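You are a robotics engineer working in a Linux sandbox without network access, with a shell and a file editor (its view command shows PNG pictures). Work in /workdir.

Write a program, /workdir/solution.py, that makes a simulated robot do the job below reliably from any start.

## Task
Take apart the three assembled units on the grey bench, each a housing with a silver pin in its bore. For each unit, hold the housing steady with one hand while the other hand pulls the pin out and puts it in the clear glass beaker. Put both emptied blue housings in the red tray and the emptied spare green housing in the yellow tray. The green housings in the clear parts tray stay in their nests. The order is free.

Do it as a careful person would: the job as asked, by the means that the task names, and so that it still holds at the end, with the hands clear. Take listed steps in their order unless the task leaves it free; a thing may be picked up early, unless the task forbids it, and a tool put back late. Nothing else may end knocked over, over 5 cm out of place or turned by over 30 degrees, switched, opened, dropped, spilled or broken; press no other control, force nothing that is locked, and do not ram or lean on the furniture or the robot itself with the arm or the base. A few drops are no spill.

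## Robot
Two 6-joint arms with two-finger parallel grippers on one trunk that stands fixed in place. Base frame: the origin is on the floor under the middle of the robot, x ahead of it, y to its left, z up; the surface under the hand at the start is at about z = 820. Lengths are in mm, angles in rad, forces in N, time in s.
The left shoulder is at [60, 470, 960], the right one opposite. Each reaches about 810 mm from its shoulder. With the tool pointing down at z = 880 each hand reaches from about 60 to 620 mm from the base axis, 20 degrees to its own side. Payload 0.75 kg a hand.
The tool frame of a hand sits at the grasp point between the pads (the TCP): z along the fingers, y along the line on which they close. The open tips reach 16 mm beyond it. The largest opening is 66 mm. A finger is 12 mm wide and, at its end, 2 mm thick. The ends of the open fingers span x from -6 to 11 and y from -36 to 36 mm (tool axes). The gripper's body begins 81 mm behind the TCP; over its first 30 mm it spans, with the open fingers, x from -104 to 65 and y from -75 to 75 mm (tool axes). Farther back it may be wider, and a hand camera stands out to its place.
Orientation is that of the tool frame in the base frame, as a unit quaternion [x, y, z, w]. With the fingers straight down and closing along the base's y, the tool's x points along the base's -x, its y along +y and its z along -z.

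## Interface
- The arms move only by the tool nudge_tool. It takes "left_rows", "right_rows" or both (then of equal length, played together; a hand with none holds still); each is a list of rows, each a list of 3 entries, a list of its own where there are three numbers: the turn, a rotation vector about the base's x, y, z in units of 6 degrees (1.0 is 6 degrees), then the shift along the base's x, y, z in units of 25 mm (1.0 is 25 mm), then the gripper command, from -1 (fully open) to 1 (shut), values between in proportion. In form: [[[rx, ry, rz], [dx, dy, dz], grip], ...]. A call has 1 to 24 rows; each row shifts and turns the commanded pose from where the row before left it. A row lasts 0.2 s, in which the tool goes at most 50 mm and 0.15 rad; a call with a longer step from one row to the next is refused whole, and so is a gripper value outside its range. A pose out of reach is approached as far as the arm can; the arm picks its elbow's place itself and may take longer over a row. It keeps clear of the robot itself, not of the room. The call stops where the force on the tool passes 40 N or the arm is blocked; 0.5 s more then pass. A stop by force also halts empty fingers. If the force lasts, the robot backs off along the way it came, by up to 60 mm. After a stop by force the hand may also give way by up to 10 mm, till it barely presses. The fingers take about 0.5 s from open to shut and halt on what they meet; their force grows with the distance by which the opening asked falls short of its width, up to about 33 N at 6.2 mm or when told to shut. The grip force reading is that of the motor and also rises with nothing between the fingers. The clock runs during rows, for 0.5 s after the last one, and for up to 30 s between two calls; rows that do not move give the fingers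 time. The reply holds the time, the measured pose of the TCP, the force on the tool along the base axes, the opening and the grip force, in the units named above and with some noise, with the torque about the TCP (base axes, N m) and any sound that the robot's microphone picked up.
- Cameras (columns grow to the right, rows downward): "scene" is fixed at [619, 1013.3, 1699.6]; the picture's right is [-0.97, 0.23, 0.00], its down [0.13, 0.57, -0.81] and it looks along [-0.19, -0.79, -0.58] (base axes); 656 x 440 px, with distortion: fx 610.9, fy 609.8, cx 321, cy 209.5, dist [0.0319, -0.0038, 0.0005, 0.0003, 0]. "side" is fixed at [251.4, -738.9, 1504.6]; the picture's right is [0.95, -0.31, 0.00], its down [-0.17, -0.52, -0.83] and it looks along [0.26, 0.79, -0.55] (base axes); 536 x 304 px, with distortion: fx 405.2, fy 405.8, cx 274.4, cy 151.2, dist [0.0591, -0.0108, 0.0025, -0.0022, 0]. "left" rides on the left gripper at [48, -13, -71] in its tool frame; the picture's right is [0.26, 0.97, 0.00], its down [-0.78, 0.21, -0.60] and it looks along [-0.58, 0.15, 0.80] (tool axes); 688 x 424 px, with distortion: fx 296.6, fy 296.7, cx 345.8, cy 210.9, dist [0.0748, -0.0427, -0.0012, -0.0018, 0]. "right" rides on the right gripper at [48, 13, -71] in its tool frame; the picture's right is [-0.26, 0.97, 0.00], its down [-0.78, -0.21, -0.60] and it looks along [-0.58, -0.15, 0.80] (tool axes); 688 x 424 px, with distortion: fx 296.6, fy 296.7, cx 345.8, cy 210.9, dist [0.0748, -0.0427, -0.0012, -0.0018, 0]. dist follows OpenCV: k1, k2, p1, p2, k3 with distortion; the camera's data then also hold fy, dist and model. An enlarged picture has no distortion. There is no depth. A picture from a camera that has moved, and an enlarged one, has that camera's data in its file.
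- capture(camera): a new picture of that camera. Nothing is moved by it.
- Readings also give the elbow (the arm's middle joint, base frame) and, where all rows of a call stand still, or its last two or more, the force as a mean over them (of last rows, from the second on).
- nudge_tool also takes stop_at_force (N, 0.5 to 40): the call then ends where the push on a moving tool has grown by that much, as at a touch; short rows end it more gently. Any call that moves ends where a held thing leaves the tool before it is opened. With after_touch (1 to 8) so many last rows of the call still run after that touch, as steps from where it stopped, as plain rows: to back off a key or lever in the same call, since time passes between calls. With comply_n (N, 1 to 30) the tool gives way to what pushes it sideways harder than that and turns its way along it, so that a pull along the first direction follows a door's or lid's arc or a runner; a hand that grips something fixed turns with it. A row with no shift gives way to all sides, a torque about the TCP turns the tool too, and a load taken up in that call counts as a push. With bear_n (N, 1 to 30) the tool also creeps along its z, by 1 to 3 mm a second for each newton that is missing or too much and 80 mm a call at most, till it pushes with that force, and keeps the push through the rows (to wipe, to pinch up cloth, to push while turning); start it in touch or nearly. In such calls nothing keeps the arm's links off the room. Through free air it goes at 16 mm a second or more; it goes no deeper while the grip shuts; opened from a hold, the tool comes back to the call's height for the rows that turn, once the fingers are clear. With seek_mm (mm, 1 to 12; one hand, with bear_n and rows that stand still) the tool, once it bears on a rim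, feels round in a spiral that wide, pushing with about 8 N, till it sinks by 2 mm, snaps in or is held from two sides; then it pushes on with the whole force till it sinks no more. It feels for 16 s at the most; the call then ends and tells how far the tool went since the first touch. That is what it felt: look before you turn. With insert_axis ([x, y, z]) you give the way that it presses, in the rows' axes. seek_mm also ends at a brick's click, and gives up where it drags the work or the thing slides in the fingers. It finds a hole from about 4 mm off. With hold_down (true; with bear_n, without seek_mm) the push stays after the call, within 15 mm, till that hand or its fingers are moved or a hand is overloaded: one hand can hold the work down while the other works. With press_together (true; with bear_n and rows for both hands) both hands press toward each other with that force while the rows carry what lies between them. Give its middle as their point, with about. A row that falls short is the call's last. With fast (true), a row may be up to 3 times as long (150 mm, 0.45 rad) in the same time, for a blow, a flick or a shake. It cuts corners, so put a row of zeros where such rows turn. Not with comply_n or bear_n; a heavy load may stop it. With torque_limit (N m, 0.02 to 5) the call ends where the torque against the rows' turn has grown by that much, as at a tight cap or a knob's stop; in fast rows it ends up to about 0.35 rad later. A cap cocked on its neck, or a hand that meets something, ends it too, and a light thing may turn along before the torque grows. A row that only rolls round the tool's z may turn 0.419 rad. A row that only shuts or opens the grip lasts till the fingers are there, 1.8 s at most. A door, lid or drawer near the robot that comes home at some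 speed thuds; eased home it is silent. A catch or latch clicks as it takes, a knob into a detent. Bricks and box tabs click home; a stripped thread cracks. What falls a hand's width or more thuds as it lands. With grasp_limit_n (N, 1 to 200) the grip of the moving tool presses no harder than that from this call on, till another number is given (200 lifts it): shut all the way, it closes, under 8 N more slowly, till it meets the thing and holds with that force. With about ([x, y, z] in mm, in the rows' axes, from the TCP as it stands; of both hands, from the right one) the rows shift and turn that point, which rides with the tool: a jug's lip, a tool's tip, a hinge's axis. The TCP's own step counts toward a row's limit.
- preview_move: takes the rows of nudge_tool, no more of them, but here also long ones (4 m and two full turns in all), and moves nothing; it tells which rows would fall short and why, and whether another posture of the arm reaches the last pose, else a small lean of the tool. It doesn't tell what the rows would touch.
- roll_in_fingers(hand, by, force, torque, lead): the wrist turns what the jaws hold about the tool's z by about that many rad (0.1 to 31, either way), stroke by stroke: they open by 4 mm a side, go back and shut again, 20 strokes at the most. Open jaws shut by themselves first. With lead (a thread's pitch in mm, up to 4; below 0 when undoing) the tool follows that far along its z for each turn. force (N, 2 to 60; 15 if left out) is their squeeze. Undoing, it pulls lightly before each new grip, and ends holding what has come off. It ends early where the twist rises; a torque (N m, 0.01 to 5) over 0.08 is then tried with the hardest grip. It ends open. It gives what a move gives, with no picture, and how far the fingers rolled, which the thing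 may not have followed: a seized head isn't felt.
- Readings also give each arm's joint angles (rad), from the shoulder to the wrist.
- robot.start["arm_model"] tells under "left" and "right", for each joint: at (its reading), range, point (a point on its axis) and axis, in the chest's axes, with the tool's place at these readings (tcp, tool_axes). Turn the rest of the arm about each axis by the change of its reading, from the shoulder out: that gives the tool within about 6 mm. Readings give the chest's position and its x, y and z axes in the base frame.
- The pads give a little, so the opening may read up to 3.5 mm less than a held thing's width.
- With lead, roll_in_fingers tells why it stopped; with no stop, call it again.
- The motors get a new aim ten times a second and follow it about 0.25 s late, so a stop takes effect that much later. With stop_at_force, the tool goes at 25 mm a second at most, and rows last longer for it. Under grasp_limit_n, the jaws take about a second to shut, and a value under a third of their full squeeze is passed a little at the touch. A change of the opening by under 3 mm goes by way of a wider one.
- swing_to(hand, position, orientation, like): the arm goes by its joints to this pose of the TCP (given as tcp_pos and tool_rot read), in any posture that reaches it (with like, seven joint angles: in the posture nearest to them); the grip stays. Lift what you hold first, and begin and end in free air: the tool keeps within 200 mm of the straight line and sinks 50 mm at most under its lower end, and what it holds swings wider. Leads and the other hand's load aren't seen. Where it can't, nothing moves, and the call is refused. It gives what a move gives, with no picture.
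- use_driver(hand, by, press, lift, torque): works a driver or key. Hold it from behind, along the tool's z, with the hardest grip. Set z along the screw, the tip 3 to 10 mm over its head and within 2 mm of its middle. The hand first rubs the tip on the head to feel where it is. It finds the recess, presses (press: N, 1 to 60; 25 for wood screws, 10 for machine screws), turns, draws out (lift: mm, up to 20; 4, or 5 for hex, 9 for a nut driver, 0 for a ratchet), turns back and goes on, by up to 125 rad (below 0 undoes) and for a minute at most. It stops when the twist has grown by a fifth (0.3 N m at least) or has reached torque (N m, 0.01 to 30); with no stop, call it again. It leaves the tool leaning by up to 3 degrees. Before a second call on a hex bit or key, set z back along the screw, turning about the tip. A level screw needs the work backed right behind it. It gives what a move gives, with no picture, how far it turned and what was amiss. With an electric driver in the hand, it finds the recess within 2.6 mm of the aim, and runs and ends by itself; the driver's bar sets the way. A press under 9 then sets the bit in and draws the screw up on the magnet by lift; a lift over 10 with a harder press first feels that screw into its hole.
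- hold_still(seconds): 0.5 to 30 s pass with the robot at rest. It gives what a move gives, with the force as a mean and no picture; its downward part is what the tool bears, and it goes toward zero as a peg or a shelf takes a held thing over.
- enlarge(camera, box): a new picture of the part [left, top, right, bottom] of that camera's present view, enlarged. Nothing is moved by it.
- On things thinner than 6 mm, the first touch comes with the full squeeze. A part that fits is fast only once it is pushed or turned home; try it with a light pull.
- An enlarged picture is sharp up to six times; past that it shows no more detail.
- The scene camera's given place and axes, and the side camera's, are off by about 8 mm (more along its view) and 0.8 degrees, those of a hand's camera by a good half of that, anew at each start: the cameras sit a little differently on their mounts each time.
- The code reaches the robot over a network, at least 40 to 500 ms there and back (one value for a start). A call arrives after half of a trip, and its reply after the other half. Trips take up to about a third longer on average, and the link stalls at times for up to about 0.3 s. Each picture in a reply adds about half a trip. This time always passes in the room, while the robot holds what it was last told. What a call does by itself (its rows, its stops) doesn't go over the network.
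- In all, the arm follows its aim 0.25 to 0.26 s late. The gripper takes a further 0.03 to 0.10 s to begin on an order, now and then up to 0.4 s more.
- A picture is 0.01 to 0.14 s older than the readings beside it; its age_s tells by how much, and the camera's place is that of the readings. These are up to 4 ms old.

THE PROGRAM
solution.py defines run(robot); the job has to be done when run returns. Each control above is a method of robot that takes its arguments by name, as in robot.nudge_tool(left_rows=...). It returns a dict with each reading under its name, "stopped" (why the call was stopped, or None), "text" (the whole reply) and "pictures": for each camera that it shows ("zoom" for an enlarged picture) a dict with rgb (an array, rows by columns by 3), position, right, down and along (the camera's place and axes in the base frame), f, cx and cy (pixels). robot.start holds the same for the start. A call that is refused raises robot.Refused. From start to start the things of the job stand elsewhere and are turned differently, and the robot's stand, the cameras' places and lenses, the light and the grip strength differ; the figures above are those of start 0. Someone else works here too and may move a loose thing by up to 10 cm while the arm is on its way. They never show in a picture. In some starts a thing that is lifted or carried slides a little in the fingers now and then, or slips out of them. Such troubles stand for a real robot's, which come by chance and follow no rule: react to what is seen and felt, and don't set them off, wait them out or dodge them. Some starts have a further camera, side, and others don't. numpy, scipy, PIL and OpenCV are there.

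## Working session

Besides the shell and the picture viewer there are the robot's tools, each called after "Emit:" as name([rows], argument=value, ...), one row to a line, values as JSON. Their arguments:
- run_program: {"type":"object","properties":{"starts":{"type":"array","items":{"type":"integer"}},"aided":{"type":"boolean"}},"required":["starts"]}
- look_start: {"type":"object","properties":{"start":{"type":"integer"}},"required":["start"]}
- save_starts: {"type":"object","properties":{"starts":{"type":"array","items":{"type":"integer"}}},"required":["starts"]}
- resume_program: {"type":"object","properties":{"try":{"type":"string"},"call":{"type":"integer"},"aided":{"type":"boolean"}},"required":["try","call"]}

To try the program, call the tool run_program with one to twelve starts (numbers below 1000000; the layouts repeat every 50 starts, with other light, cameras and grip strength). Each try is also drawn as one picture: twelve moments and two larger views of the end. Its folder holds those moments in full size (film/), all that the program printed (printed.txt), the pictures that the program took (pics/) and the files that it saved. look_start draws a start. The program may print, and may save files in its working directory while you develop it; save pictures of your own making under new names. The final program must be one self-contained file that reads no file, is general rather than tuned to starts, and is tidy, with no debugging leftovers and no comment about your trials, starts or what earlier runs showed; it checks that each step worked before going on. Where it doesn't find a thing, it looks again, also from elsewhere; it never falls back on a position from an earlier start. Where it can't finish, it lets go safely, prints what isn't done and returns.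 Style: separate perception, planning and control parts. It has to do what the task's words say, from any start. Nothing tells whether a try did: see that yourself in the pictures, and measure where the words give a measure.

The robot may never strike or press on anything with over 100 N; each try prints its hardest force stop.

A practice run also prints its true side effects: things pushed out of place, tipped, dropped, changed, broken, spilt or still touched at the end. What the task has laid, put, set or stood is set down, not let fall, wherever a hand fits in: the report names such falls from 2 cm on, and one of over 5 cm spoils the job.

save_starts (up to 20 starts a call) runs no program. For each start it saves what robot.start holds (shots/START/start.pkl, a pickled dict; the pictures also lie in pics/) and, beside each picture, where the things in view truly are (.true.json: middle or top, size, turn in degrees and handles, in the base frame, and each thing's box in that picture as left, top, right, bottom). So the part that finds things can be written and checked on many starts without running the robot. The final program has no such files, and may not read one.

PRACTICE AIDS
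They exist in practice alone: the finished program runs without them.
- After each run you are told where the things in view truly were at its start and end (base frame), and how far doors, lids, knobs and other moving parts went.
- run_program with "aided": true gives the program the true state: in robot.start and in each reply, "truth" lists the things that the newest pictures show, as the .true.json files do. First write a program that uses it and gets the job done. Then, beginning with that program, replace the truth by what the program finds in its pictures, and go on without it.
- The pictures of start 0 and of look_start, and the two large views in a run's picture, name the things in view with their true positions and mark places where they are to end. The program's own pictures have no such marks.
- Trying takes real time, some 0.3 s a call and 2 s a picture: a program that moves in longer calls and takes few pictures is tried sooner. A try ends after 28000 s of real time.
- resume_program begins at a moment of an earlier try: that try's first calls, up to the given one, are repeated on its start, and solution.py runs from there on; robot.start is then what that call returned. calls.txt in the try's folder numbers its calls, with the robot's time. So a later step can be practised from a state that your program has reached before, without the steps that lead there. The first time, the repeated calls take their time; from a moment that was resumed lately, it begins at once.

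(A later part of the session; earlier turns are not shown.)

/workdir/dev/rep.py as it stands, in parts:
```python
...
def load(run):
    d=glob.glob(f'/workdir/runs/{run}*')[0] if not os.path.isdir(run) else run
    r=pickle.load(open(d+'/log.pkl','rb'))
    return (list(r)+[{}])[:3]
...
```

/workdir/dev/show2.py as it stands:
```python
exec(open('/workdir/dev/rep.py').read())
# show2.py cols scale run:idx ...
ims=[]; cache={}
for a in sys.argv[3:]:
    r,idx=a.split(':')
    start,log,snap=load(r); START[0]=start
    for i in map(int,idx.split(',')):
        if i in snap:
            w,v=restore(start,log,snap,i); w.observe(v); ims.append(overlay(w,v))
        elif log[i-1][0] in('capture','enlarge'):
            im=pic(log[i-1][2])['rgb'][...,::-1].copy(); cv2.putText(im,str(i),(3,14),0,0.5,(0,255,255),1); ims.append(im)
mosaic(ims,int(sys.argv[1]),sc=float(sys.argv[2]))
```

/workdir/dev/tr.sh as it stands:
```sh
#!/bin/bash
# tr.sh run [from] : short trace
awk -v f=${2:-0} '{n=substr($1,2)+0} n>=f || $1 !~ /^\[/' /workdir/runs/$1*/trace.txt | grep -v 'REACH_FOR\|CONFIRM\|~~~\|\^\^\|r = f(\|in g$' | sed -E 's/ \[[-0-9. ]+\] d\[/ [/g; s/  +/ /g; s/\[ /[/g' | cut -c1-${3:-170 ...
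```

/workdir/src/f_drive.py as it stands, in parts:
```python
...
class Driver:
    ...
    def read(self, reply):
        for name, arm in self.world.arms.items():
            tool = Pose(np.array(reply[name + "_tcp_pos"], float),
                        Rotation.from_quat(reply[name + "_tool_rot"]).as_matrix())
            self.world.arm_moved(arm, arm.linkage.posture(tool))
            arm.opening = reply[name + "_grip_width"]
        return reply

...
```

```bash
cd /workdir && for s in 50 54 56 58 59; do echo == $s; dev/tr.sh 022_start$s 0 400 | grep 'stray.*True\|bore\|FETCH\|SABO' | sed -E 's/\.0//g; s/\(\[[0-9., -]+\], 0, -?[0-9]+\),? ?//g' | cut -c1-170 | awk '!/FETCH/ || n++<99' | grep -v FETCH | head -12; done
```

```text
== 50
[36] SABOTAGE pin [361.7 -125.5 891. ]
[50] bore -0.12
[68] stray [630. -270. 820.] True 0.35 [582.4 -274. 835.8] [-9.6 2.8 0.7] [([357, -92, 832], 90, 180), ]
[78] stray [582.4 -274. 820. ] True 0.34 [582.7 -273.9 836.3] [-9.6 2.7 0.5] [([357, -92, 832], 90, 180), ]
[88] stray [582.7 -273.9 820. ] True 0.34 [586. -273.7 836.7] [-9.8 1.9 0.3] [([357, -92, 832], 90, 180), ]
[98] stray [586. -273.7 820. ] True 0.34 [583.7 -273.4 836.6] [-9.8 2.2 0.2] [([357, -92, 832], 90, 180), ]
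[119] SABOTAGE housing [647.8 -138.9 870.4]
[146] SABOTAGE pin [364. 11.1 897.5]
[160] bore -0.14
[166] stray [310. -90. 820.] True 0.35 [360. -94.6 831.2] [-0. -10. 0.] [([357, -91, 832], 90, 180), ([362, 49, 833], 90, 4), ]
[173] stray [360. -94.6 820. ] True 0.49 [360.2 -90.4 834.1] [-0.2 -10. 0.1] [([357, -91, 832], 90, 180), ([362, 49, 833], 90, 4), ]
[191] stray [360.2 -90.4 820. ] True 0.38 [359.4 -94.3 830.2] [0.1 -10. 0.1] [([357, -91, 832], 90, 180), ([362, 49, 833], 90, 4), ]
== 54
[36] SABOTAGE pin [537.2 36.7 981.5]
[52] stray [470. 90. 820.] True 0.49 [561.9 157.3 835. ] [10. 0.9 0.1] [([557, 153, 836], 90, -86), ]
[62] stray [561.9 157.3 820. ] True 0.48 [562.4 157.6 834.5] [10. 0.9 0.3] [([557, 153, 836], 90, -86), ]
[72] stray [562.4 157.6 820. ] True 0.49 [561.8 157.6 834.7] [10. 0.8 0.1] [([557, 153, 836], 90, -86), ]
[82] stray [561.8 157.6 820. ] True 0.5 [562.4 157. 834.5] [9.9 1. 0.3] [([557, 153, 836], 90, -86), ]
[103] SABOTAGE housing [689.2 -254.8 864.5]
[137] SABOTAGE pin [453.8 -31.8 931.3]
[151] stray [453.4 -32.3 820. ] True 0.42 [447.2 47.4 832.2] [-1.4 9.9 0. ] [([557, 153, 836], 90, -86), ([445, 46, 833], 90, 9), ]
[158] stray [447.2 47.4 820. ] True 0.43 [444.1 48.2 834.5] [-1.4 9.9 0.2] [([557, 153, 836], 90, -86), ([445, 46, 833], 90, 9), ]
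== 56
[40] SABOTAGE pin [521.6 -28.6 948.8]
[54] stray [521.9 -28.6 820. ] True 0.51 [489.6 -37.1 831.4] [4.6 8.9 0. ] [([483, -38, 833], 90, -28), ]
[61] stray [489.6 -37.1 820. ] True 0.41 [486.3 -37.3 833.5] [4.7 8.8 0.3] [([483, -38, 833], 90, -28), ]
[74] stray [499.3 -8.9 820. ] True 0.56 [479.2 -52.3 848.6] [-0. 1.2 9.9] []
[80] stray [479.2 -52.3 820. ] True 0.8 [478.4 -57.3 853. ] [0. 1.4 9.9] []
[93] stray [479.2 -60. 820. ] True 0.37 [444.1 -101. 831.6] [4. -9.2 0. ] [([441, -101, 833], 90, -153), ]
[100] stray [444.1 -101. 820. ] True 0.4 [449.8 -96.4 836.1] [5.3 -8.5 0. ] [([441, -101, 833], 90, -153), ]
[109] stray [449.8 -96.4 820. ] True 0.44 [444.4 -101.2 830.3] [4.5 -9. 0. ] [([441, -101, 833], 90, -153), ]
[116] stray [444.4 -101.2 820. ] True 0.4 [441.4 -102. 832.7] [4. -9.2 -0.2] [([441, -101, 833], 90, -153), ]
[166] SABOTAGE housing [612.8 -224.8 869.9]
[198] SABOTAGE pin [542.1 -2.1 922. ]
[223] SABOTAGE housing [550.5 -188.3 841.8]
== 58
[37] SABOTAGE pin [361.3 -103.1 844. ]
[53] bore 0.52
[114] SABOTAGE housing [362.3 -103. 858. ]
[179] SABOTAGE pin [465.2 35. 937.8]
[207] stray [470. 270. 820.] True 0.35 [561.1 367.4 852.6] [0.2 -2.4 9.7] [([407, 67, 833], 90, -118), ]
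[217] stray [561.1 367.4 820. ] True 0.36 [561.9 369.8 852.5] [-0.2 -3.2 9.5] [([407, 67, 833], 90, -118), ]
[227] stray [561.9 369.8 820. ] True 0.37 [560.6 370.6 852.3] [0.2 -3.5 9.4] [([407, 67, 833], 90, -118), ]
[237] stray [560.6 370.6 820. ] True 0.36 [560. 368.2 851.5] [0.4 -2.6 9.6] [([407, 67, 833], 90, -118), ]
[259] SABOTAGE housing [632.5 -92.2 876.5]
[296] SABOTAGE pin [512.3 22.6 934.2]
[337] stray [560. 368.2 820. ] True 0.35 [559.2 367.3 852.8] [0.6 -2.8 9.6] [([407, 67, 833], 90, -118), ([506, 35, 900], 23, -122)]
[347] stray [559.2 367.3 820. ] True 0.36 [560.5 369.9 853.1] [0.1 -3.5 9.4] [([407, 67, 833], 90, -118), ([506, 35, 900], 23, -122)]
== 59
[39] SABOTAGE pin [543.5 33.8 911.2]
[53] stray [543.9 33.2 820. ] True 0.45 [516.8 65.5 831.9] [6.8 -7.4 0. ] [([509, 62, 833], 90, -137), ]
[59] stray [516.8 65.5 820. ] True 0.62 [512.9 67.3 835.9] [6.9 -7.2 0.1] [([509, 62, 833], 90, -137), ]
[114] SABOTAGE housing [515.1 -158.4 836.3]
[157] SABOTAGE pin [642.5 19.6 931.5]
[177] SABOTAGE housing [369. 33.7 876.9]
[227] SABOTAGE pin [366.6 192.2 897.3]
[242] bore 09
[244] stray [366.5 192.1 820. ] True 0.35 [357. 218.5 832.4] [0.4 10. 0.2] [([653, 9, 904], 25, -36), ([352, 215, 833], 90, 179)]
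[251] stray [357. 218.5 820. ] True 0.33 [362.7 218. 837.4] [-0.3 10. -0.6] [([653, 9, 904], 25, -36), ([352, 215, 833], 90, 179)]
[263] bore 05
[265] stray [365.2 191.4 820. ] True 0.34 [377.9 217.1 831.9] [-0.4 10. 0.2] [([653, 9, 904], 25, -36), ([373, 214, 833], 90, 3)]
```

```bash
cd /workdir && dev/tr.sh 022_start56 44 200 | grep -v 'see fixed' | head -40 | cut -c1-150;  OMP_NUM_THREADS=1 python dev/show2.py 4 0.55 022_start56:$(dev/tr.sh 022_start56 44 | grep 'see right' | head -2 | sed -E 's/.*#([0-9]+).*/\1/' | paste -sd,) 022_start54:$(dev/tr.sh 022_start54 150 | grep 'see left' | head -4 | sed -E 's/.*#([0-9]+).*/\1/' | paste -sd,) 022_start59:$(dev/tr.sh 022_start59 292 | grep 'see left' | head -2 | sed -E 's/.*#([0-9]+).*/\1/' | paste -sd,) 022_start50:434,433,432,431
```

```text
[45] opening left 66.0 -> 65.4
[52] SEARCH_FOR cpu 16
[54] stray [521.9 -28.6 820. ] True 0.51 [489.6 -37.1 831.4] [4.6 8.9 0. ] [([410.0, -150.0, 848.0], 0, -90.0), ([483.0, -38.0, 833.0], 90, -28.0), ([
[54] TAKE_STOCK cpu 19
[58] FETCH cpu 20
[61] see right #61 red? [6.6 -1.6] y-0 | blue [5.3 -0.9] y0 | blue [4.7 -0.7] y0 | green [5. 1.2] y0
[61] stray [489.6 -37.1 820. ] True 0.41 [486.3 -37.3 833.5] [4.7 8.8 0.3] [([410.0, -150.0, 848.0], 0, -90.0), ([483.0, -38.0, 833.0], 90, -28.0), ([
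[62] go right x1 1.5 [-0.9 -1.1 -0.4]
[63] go right x1 0.7 [-0. 0.6 -0.3]
[64] opening right 16.5 -> 24.0
[65] SETBACK the right hand lost its load
[65] TAKE_STOCK cpu 26
[66] opening right 46.0 -> 46.0
[72] SEARCH_FOR cpu 27
[74] stray [499.3 -8.9 820. ] True 0.56 [479.2 -52.3 848.6] [-0. 1.2 9.9] [([410.0, -150.0, 848.0], 0, -90.0), ([473.0, -50.0, 848.0], 0, -36.0), ([41
[74] TAKE_STOCK cpu 29
[78] FETCH cpu 31
[80] see right #80 red? [6.2 -1.6] y-0 | yellow [6. 1.] y0 | blue [4.3 -0.8] y0 | green [4.8 1.1] y0
[80] stray [479.2 -52.3 820. ] True 0.8 [478.4 -57.3 853. ] [0. 1.4 9.9] [([410.0, -150.0, 848.0], 0, -90.0), ([473.0, -50.0, 848.0], 0, -36.0), ([410
[81] go right x1 2.2 [-1. -1.6 -1.1]
[83] go right x2 1.3 [0.4 0.7 1.1]
[84] opening right 16.5 -> 23.7
[85] STOP stopped in row 7 (right hand): the held thing left the tool; the commanded pose is now the measured one
[85] SETBACK the right hand lost its load
[85] TAKE_STOCK cpu 35
[86] opening right 46.0 -> 45.7
[91] SEARCH_FOR cpu 37
[93] stray [479.2 -60. 820. ] True 0.37 [444.1 -101. 831.6] [4. -9.2 0. ] [([410.0, -150.0, 848.0], 0, -90.0), ([441.0, -101.0, 833.0], 90, -153.0), (
[93] TAKE_STOCK cpu 39
[97] FETCH cpu 40
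[100] see left #100 blue [5. -0.4] y0 | blue [4.2 -0.3] y0 | green [4.7 1.4] y0
[100] stray [444.1 -101. 820. ] True 0.4 [449.8 -96.4 836.1] [5.3 -8.5 0. ] [([410.0, -150.0, 848.0], 0, -90.0), ([441.0, -101.0, 833.0], 90, -153.0),
[100] SETBACK the left arm cannot follow its path
[100] TAKE_STOCK cpu 46
[107] SEARCH_FOR cpu 47
[109] stray [449.8 -96.4 820. ] True 0.44 [444.4 -101.2 830.3] [4.5 -9. 0. ] [([410.0, -150.0, 848.0], 0, -90.0), ([441.0, -101.0, 833.0], 90, -153.0)
[109] TAKE_STOCK cpu 49
[113] FETCH cpu 50
[116] see left #116 blue [4.9 -0.2] y0 | blue [4.1 0. ] y0 | green? [4.6 1.6] y0
[116] stray [444.4 -101.2 820. ] True 0.4 [441.4 -102. 832.7] [4. -9.2 -0.2] [([410.0, -150.0, 848.0], 0, -90.0), ([441.0, -101.0, 833.0], 90, -153.0)
[61]   see right #61 red? [ 569.6 -199.6  821. ] d[ 6.6 -1.6] y-0 | blue [ 415.3 -150.9  819.3] d[ 5.3 -0.9] y0 | blue [416.7 -24.7 818.9] d[ 4.7 -0.7] y0 | green [415.  111.2 819.5] d[5.  1.2] y0
[80]   see right #80 red? [ 569.2 -199.6  821.2] d[ 6.2 -1.6] y-0 | yellow [565.  159.  821.4] d[6. 1.] y0 | blue [416.3 -24.8 818.7] d[ 4.3 -0.8] y0 | green [414.8 111.1 819.4] d[4.8 1.1] y0
[158]   see left #158 yellow? [628.1 145.8 820.7] d[5.1 3.8] y1 | blue [414.  -17.  819.5] d[2. 2.] y0 | green [412.  112.7 819.9] d[2.  2.7] y-0
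[170]   see left #170 red [ 703.6 -208.1  820.2] d[ 7.6 -0.1] y1
[172]   see left #172 red? [ 703.6 -208.1  820.2] d[ 7.6 -0.1] y1 | blue? [ 691.2 -255.2  822.4] d[ 5.2 -0.2] y0
[179]   see left #179 red [ 703.7 -208.1  820.2] d[ 7.7 -0.1] y1
[298]   see left #298 yellow? [551.4 219.3 821.4] d[6.4 3.3] y1
[300]   see left #300 
[434]   see left #434 red [ 627.2 -181.5  821.2] d[ 5.2 -4.5] y0 | yellow? [483.4 175.9 820.6] d[5.4 2.9] y-0 | blue [ 621.3 -206.1  823.7] d[ 5.3 -5.1] y1 | blue [ 648.2 -136.8  823.8] d[ 6.2 -2.8] y1
[432]   see left #432 red [ 627.1 -181.5  821.2] d[ 5.1 -4.5] y0 | yellow [483.4 175.8 820.6] d[5.4 2.8] y-0 | blue? [ 648.2 -136.8  823.7] d[ 6.2 -2.8] y1 | green [364.8 109.6 820.4] d[2.8 1.6] y-0
```

View /workdir/dev/m.png

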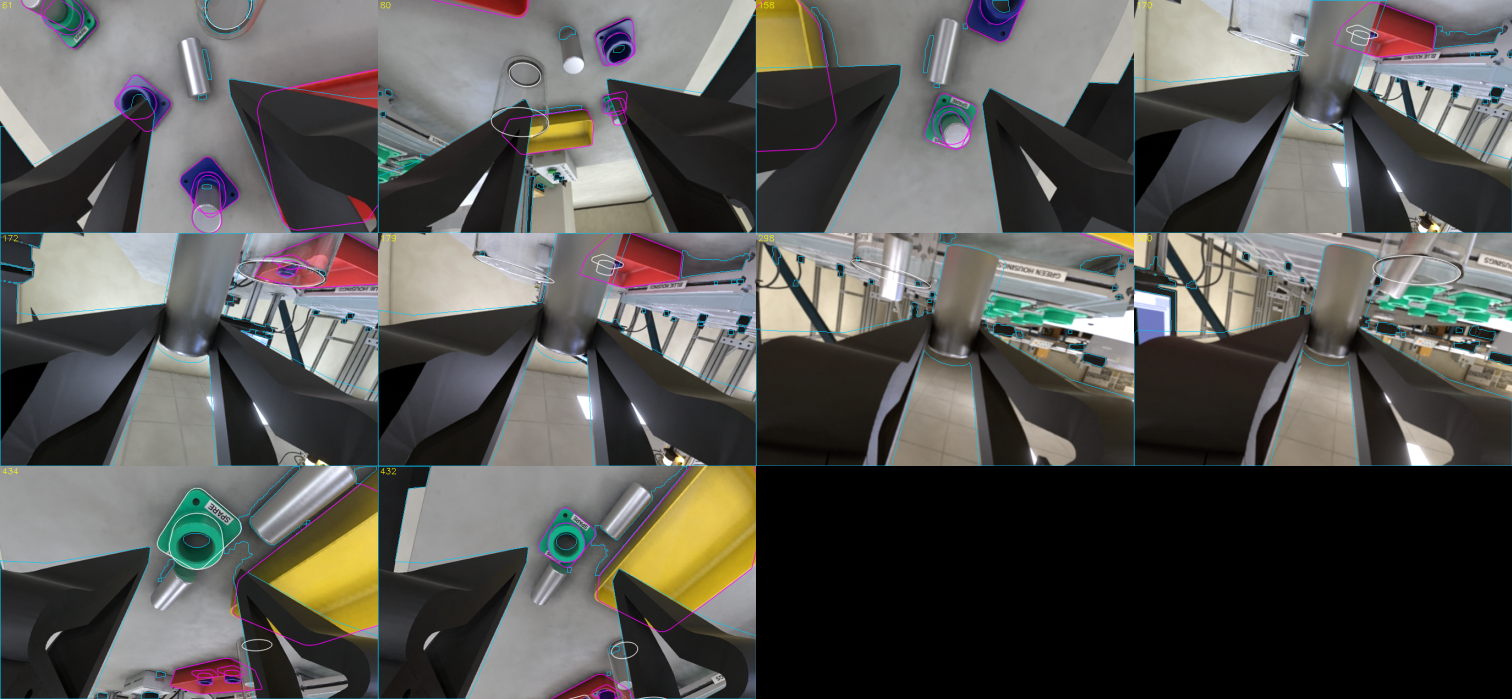

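```bash
cd /workdir && cat > /tmp/q.py <<'E'
exec(open('/workdir/dev/rep.py').read())
for r,idx in (('022_start56',(63,64,65,66,84,85)),('022_start59',(253,254,255,256)),('022_start50',(422,423,424,425))):
    start,log,snap=load(r)
    for j in idx:
        n2,k2,e2=log[j-1]; a=list(k2)[0][:-5]
        if n2!='nudge_tool': continue
        R=Rotation.from_quat(e2[a+'_tool_rot']).as_matrix()
        print(r,j,a,len(k2[a+'_rows']),e2.get('stopped'),e2[a+'_grip_width'],e2[a+'_gripper_force'],e2[a+'_tcp_pos'],(R[:,2]*100).round(),(R[:,1]*100).round(),[(t['centre'],t['tilt']) for t in e2.get('truth',[]) if 'pin' in t['name']][:0])
E
OMP_NUM_THREADS=1 python /tmp/q.py; dev/tr.sh 022_start50 170 200 | head -12 | cut -c1-150;  dev/tr.sh 022_start59 250 200 | head -6 | cut -c1-150
```

```text
022_start56 63 right 5 None 45.6 0.1 [469.6, -59.3, 836.4] [ 13.  24. -96.] [ 87. -50.  -1.] []
022_start56 64 right 1 None 24.0 30.6 [469.7, -57.4, 836.2] [ 13.  25. -96.] [ 87. -49.  -1.] []
022_start56 65 right 7 None 14.2 0.1 [470.2, -57.0, 899.9] [ 13.  25. -96.] [ 87. -50.  -1.] []
022_start56 66 right 1 None 46.0 0.0 [470.5, -57.2, 900.7] [ 13.  25. -96.] [ 87. -49.  -1.] []
022_start56 84 right 1 None 23.7 30.7 [471.5, -56.3, 871.4] [ -5.  56. -83.] [-100.   -2.    4.] []
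022_start56 85 right 7 stopped in row 7 (right hand): the held thing left the tool; the commanded pose is now the measured one 16.6 0.1 [472.7, -56.5, 934.4] [ -5.  56. -83.] [-100.   -2.    4.] []
022_start59 253 left 5 None 45.9 0.1 [357.4, 236.3, 840.6] [ -1. -31. -95.] [-100.   -5.    2.] []
022_start59 254 left 1 None 24.0 29.5 [357.6, 236.0, 840.3] [ -0. -31. -95.] [-100.   -6.    2.] []
022_start59 255 left 7 stopped in row 7 (left hand): the held thing left the tool; the commanded pose is now the measured one 16.2 0.1 [359.7, 233.2, 899.2] [  0. -31. -95.] [-100.   -5.    1.] []
022_start59 256 left 1 None 46.2 0.1 [359.8, 233.1, 899.1] [  0. -31. -95.] [-100.   -5.    1.] []
022_start50 422 left 1 None 57.9 0.0 [359.8, 107.9, 842.2] [  9. -17. -98.] [94. 35.  3.] []
022_start50 423 left 1 None 39.2 23.9 [360.0, 107.5, 842.5] [  9. -17. -98.] [94. 35.  3.] []
022_start50 424 left 7 stopped in row 7 (left hand): the held thing left the tool; the commanded pose is now the measured one 31.8 0.0 [363.2, 106.8, 906.1] [ 11. -18. -98.] [93. 36.  4.] []
022_start50 425 left 1 None 51.6 0.1 [363.3, 107.6, 905.9] [ 11. -17. -98.] [93. 36.  4.] []
[170] FETCH cpu 90
[173] see left #173 blue [3.4 0.2] y-0
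[173] stray [360. -94.6 820. ] True 0.49 [360.2 -90.4 834.1] [-0.2 -10. 0.1] [([357.0, -91.0, 832.0], 90, 180.0), ([362.0, 49.0, 833.0], 90, 4.0), ([3
[174] go left x1 1.1 [-0.9 -0.1 -0.6]
[180] go left x6 13.4 [1.2 -3.6 12.9]
[180] SETBACK the left hand did not get to its place
[180] TAKE_STOCK cpu 96
[186] see fixed #186 red [5.3 -4.6] y0 | yellow [5.9 2.9] y-0 | blue [3.4 0.2] y-0 | blue? [5.9 -3.4] y2 | green [2.2 -0.6] y1 | beaker [5.6 -2.9]
[187] see fixed #187 red [5.3 -4.7] y0 | yellow [5.8 2.9] y-0 | blue [3.4 0.1] y-0 | blue [6. -3.4] y2 | green [2.2 -0.5] y1 | beaker [5.5 -2.9]
[189] SEARCH_FOR cpu 98
[191] stray [360.2 -90.4 820. ] True 0.38 [359.4 -94.3 830.2] [0.1 -10. 0.1] [([357.0, -91.0, 832.0], 90, 180.0), ([362.0, 49.0, 833.0], 90, 4.0), ([3
[191] TAKE_STOCK cpu 101
[251] see left #251 yellow? [6.8 3.3] y1 | green [5.7 3.5] y0
[251] stray [357. 218.5 820. ] True 0.33 [362.7 218. 837.4] [-0.3 10. -0.6] [([624.0, 21.0, 852.0], 0, 160.0), ([653.0, 9.0, 904.0], 25, -36.0), ([352
[252] go left x1 2.3 [-0. -2.3 -0.1]
[253] go left x1 1.1 [-1. 0.1 -0.4]
[254] opening left 16.5 -> 24.0
[255] STOP stopped in row 7 (left hand): the held thing left the tool; the commanded pose is now the measured one
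```

```bash
cd /workdir && cat dev/t_slip.py; OMP_NUM_THREADS=1 timeout 560 python dev/t_slip.py 021 2>&1 | cut -c1-220 | tail -40
```

```text
exec(open('/workdir/dev/rep.py').read())
VERBOSE=False
for d in sorted(sum([glob.glob(f'/workdir/runs/{r}*') for r in sys.argv[1:]],[])):
    try: start,log,snap=load(d)
    except Exception: continue
    W=World(start)
    for arm in SIDES:
        held=None
        for i,(name,kw,e) in enumerate(log,1):
            if name!='nudge_tool' or not isinstance(e,dict) or arm+'_rows' not in kw: continue
            w=e[arm+'_grip_width']; g=kw[arm+'_rows'][-1][2]; asked=33*(1-g); tool=Pose(np.array(e[arm+'_tcp_pos']),Rotation.from_quat(e[arm+'_tool_rot']).as_matrix())
            if e['stopped'] and 'left the' in e['stopped']: print(d[-11:],i,arm,'LEFT',w,e[arm+'_gripper_force'],e[arm+'_wrist_force'],tool.p-last.p,len(kw[arm+'_rows']),[(t['name'][:5],t['centre'],t['tilt']) for t in e.get('truth',[]) if length(np.array(t['centre'])-tool.p)<90])
            last=tool
            ks=[k for k in snap if k<=i]
            if not ks: continue
            a=W.arms[arm]; a.errors=snap[max(snap)]['arms'][arm][0].copy(); a.errors[9:]=0; tool=a.pose_at(a.linkage.posture(tool))
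            if asked<33 and w>asked+5 and w<43:
                T=[t for t in e.get('truth',[]) if ('pin' in t['name'] if w<30 else 'housing' in t['name']) and length(np.array(t['centre'])-tool.p)<50]
                if not T: continue
                t=min(T,key=lambda t:length(np.array(t['centre'])-tool.p)); c=np.array(t['centre'],float); off=off if held else c-tool.place(PADS)-[0,0,(c-tool.place(PADS))[2]]; rel=tool.local(c-off)
                if held and length(rel-held[0])>5.5: print(d[-11:],i,arm,t['name'],'moved',rel-held[0],'tilt',held[1],t['tilt'],'w',held[2],w,'z',t['centre'][2]-820)
                held=(rel,t['tilt'],w)
            else: held=None
021_start25 34 right LEFT 16.1 0.1 [-2.0, -0.8, 1.5] [ 0.2  1.3 44. ] 9 [('beari', [411.0, -74.0, 832.0], 1), ('alumi', [411.0, -74.0, 848.0], 0)]
021_start25 112 right bearing housing moved [ 2.   0.2 10.1] tilt 0 0 w 35.5 35.5 z 81.0
021_start26 232 left short aluminium pin moved [ 15.6 -14.4   4.7] tilt 90 128 w 23.8 23.8 z 231.0
021_start26 233 left short aluminium pin moved [8.8 5.9 1.1] tilt 128 128 w 23.8 23.8 z 223.0
021_start26 238 left short aluminium pin moved [-1.3  7.2 -9.1] tilt 128 168 w 23.8 23.8 z 144.0
021_start26 206 right LEFT 17.0 0.0 [9.6, 7.2, 4.1] [ 132.4 -123.3   27.2] 19 []
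021_start67 249 left spare bearing housing moved [0.2 0.2 6.2] tilt 0 0 w 40.1 40.1 z 69.0
```

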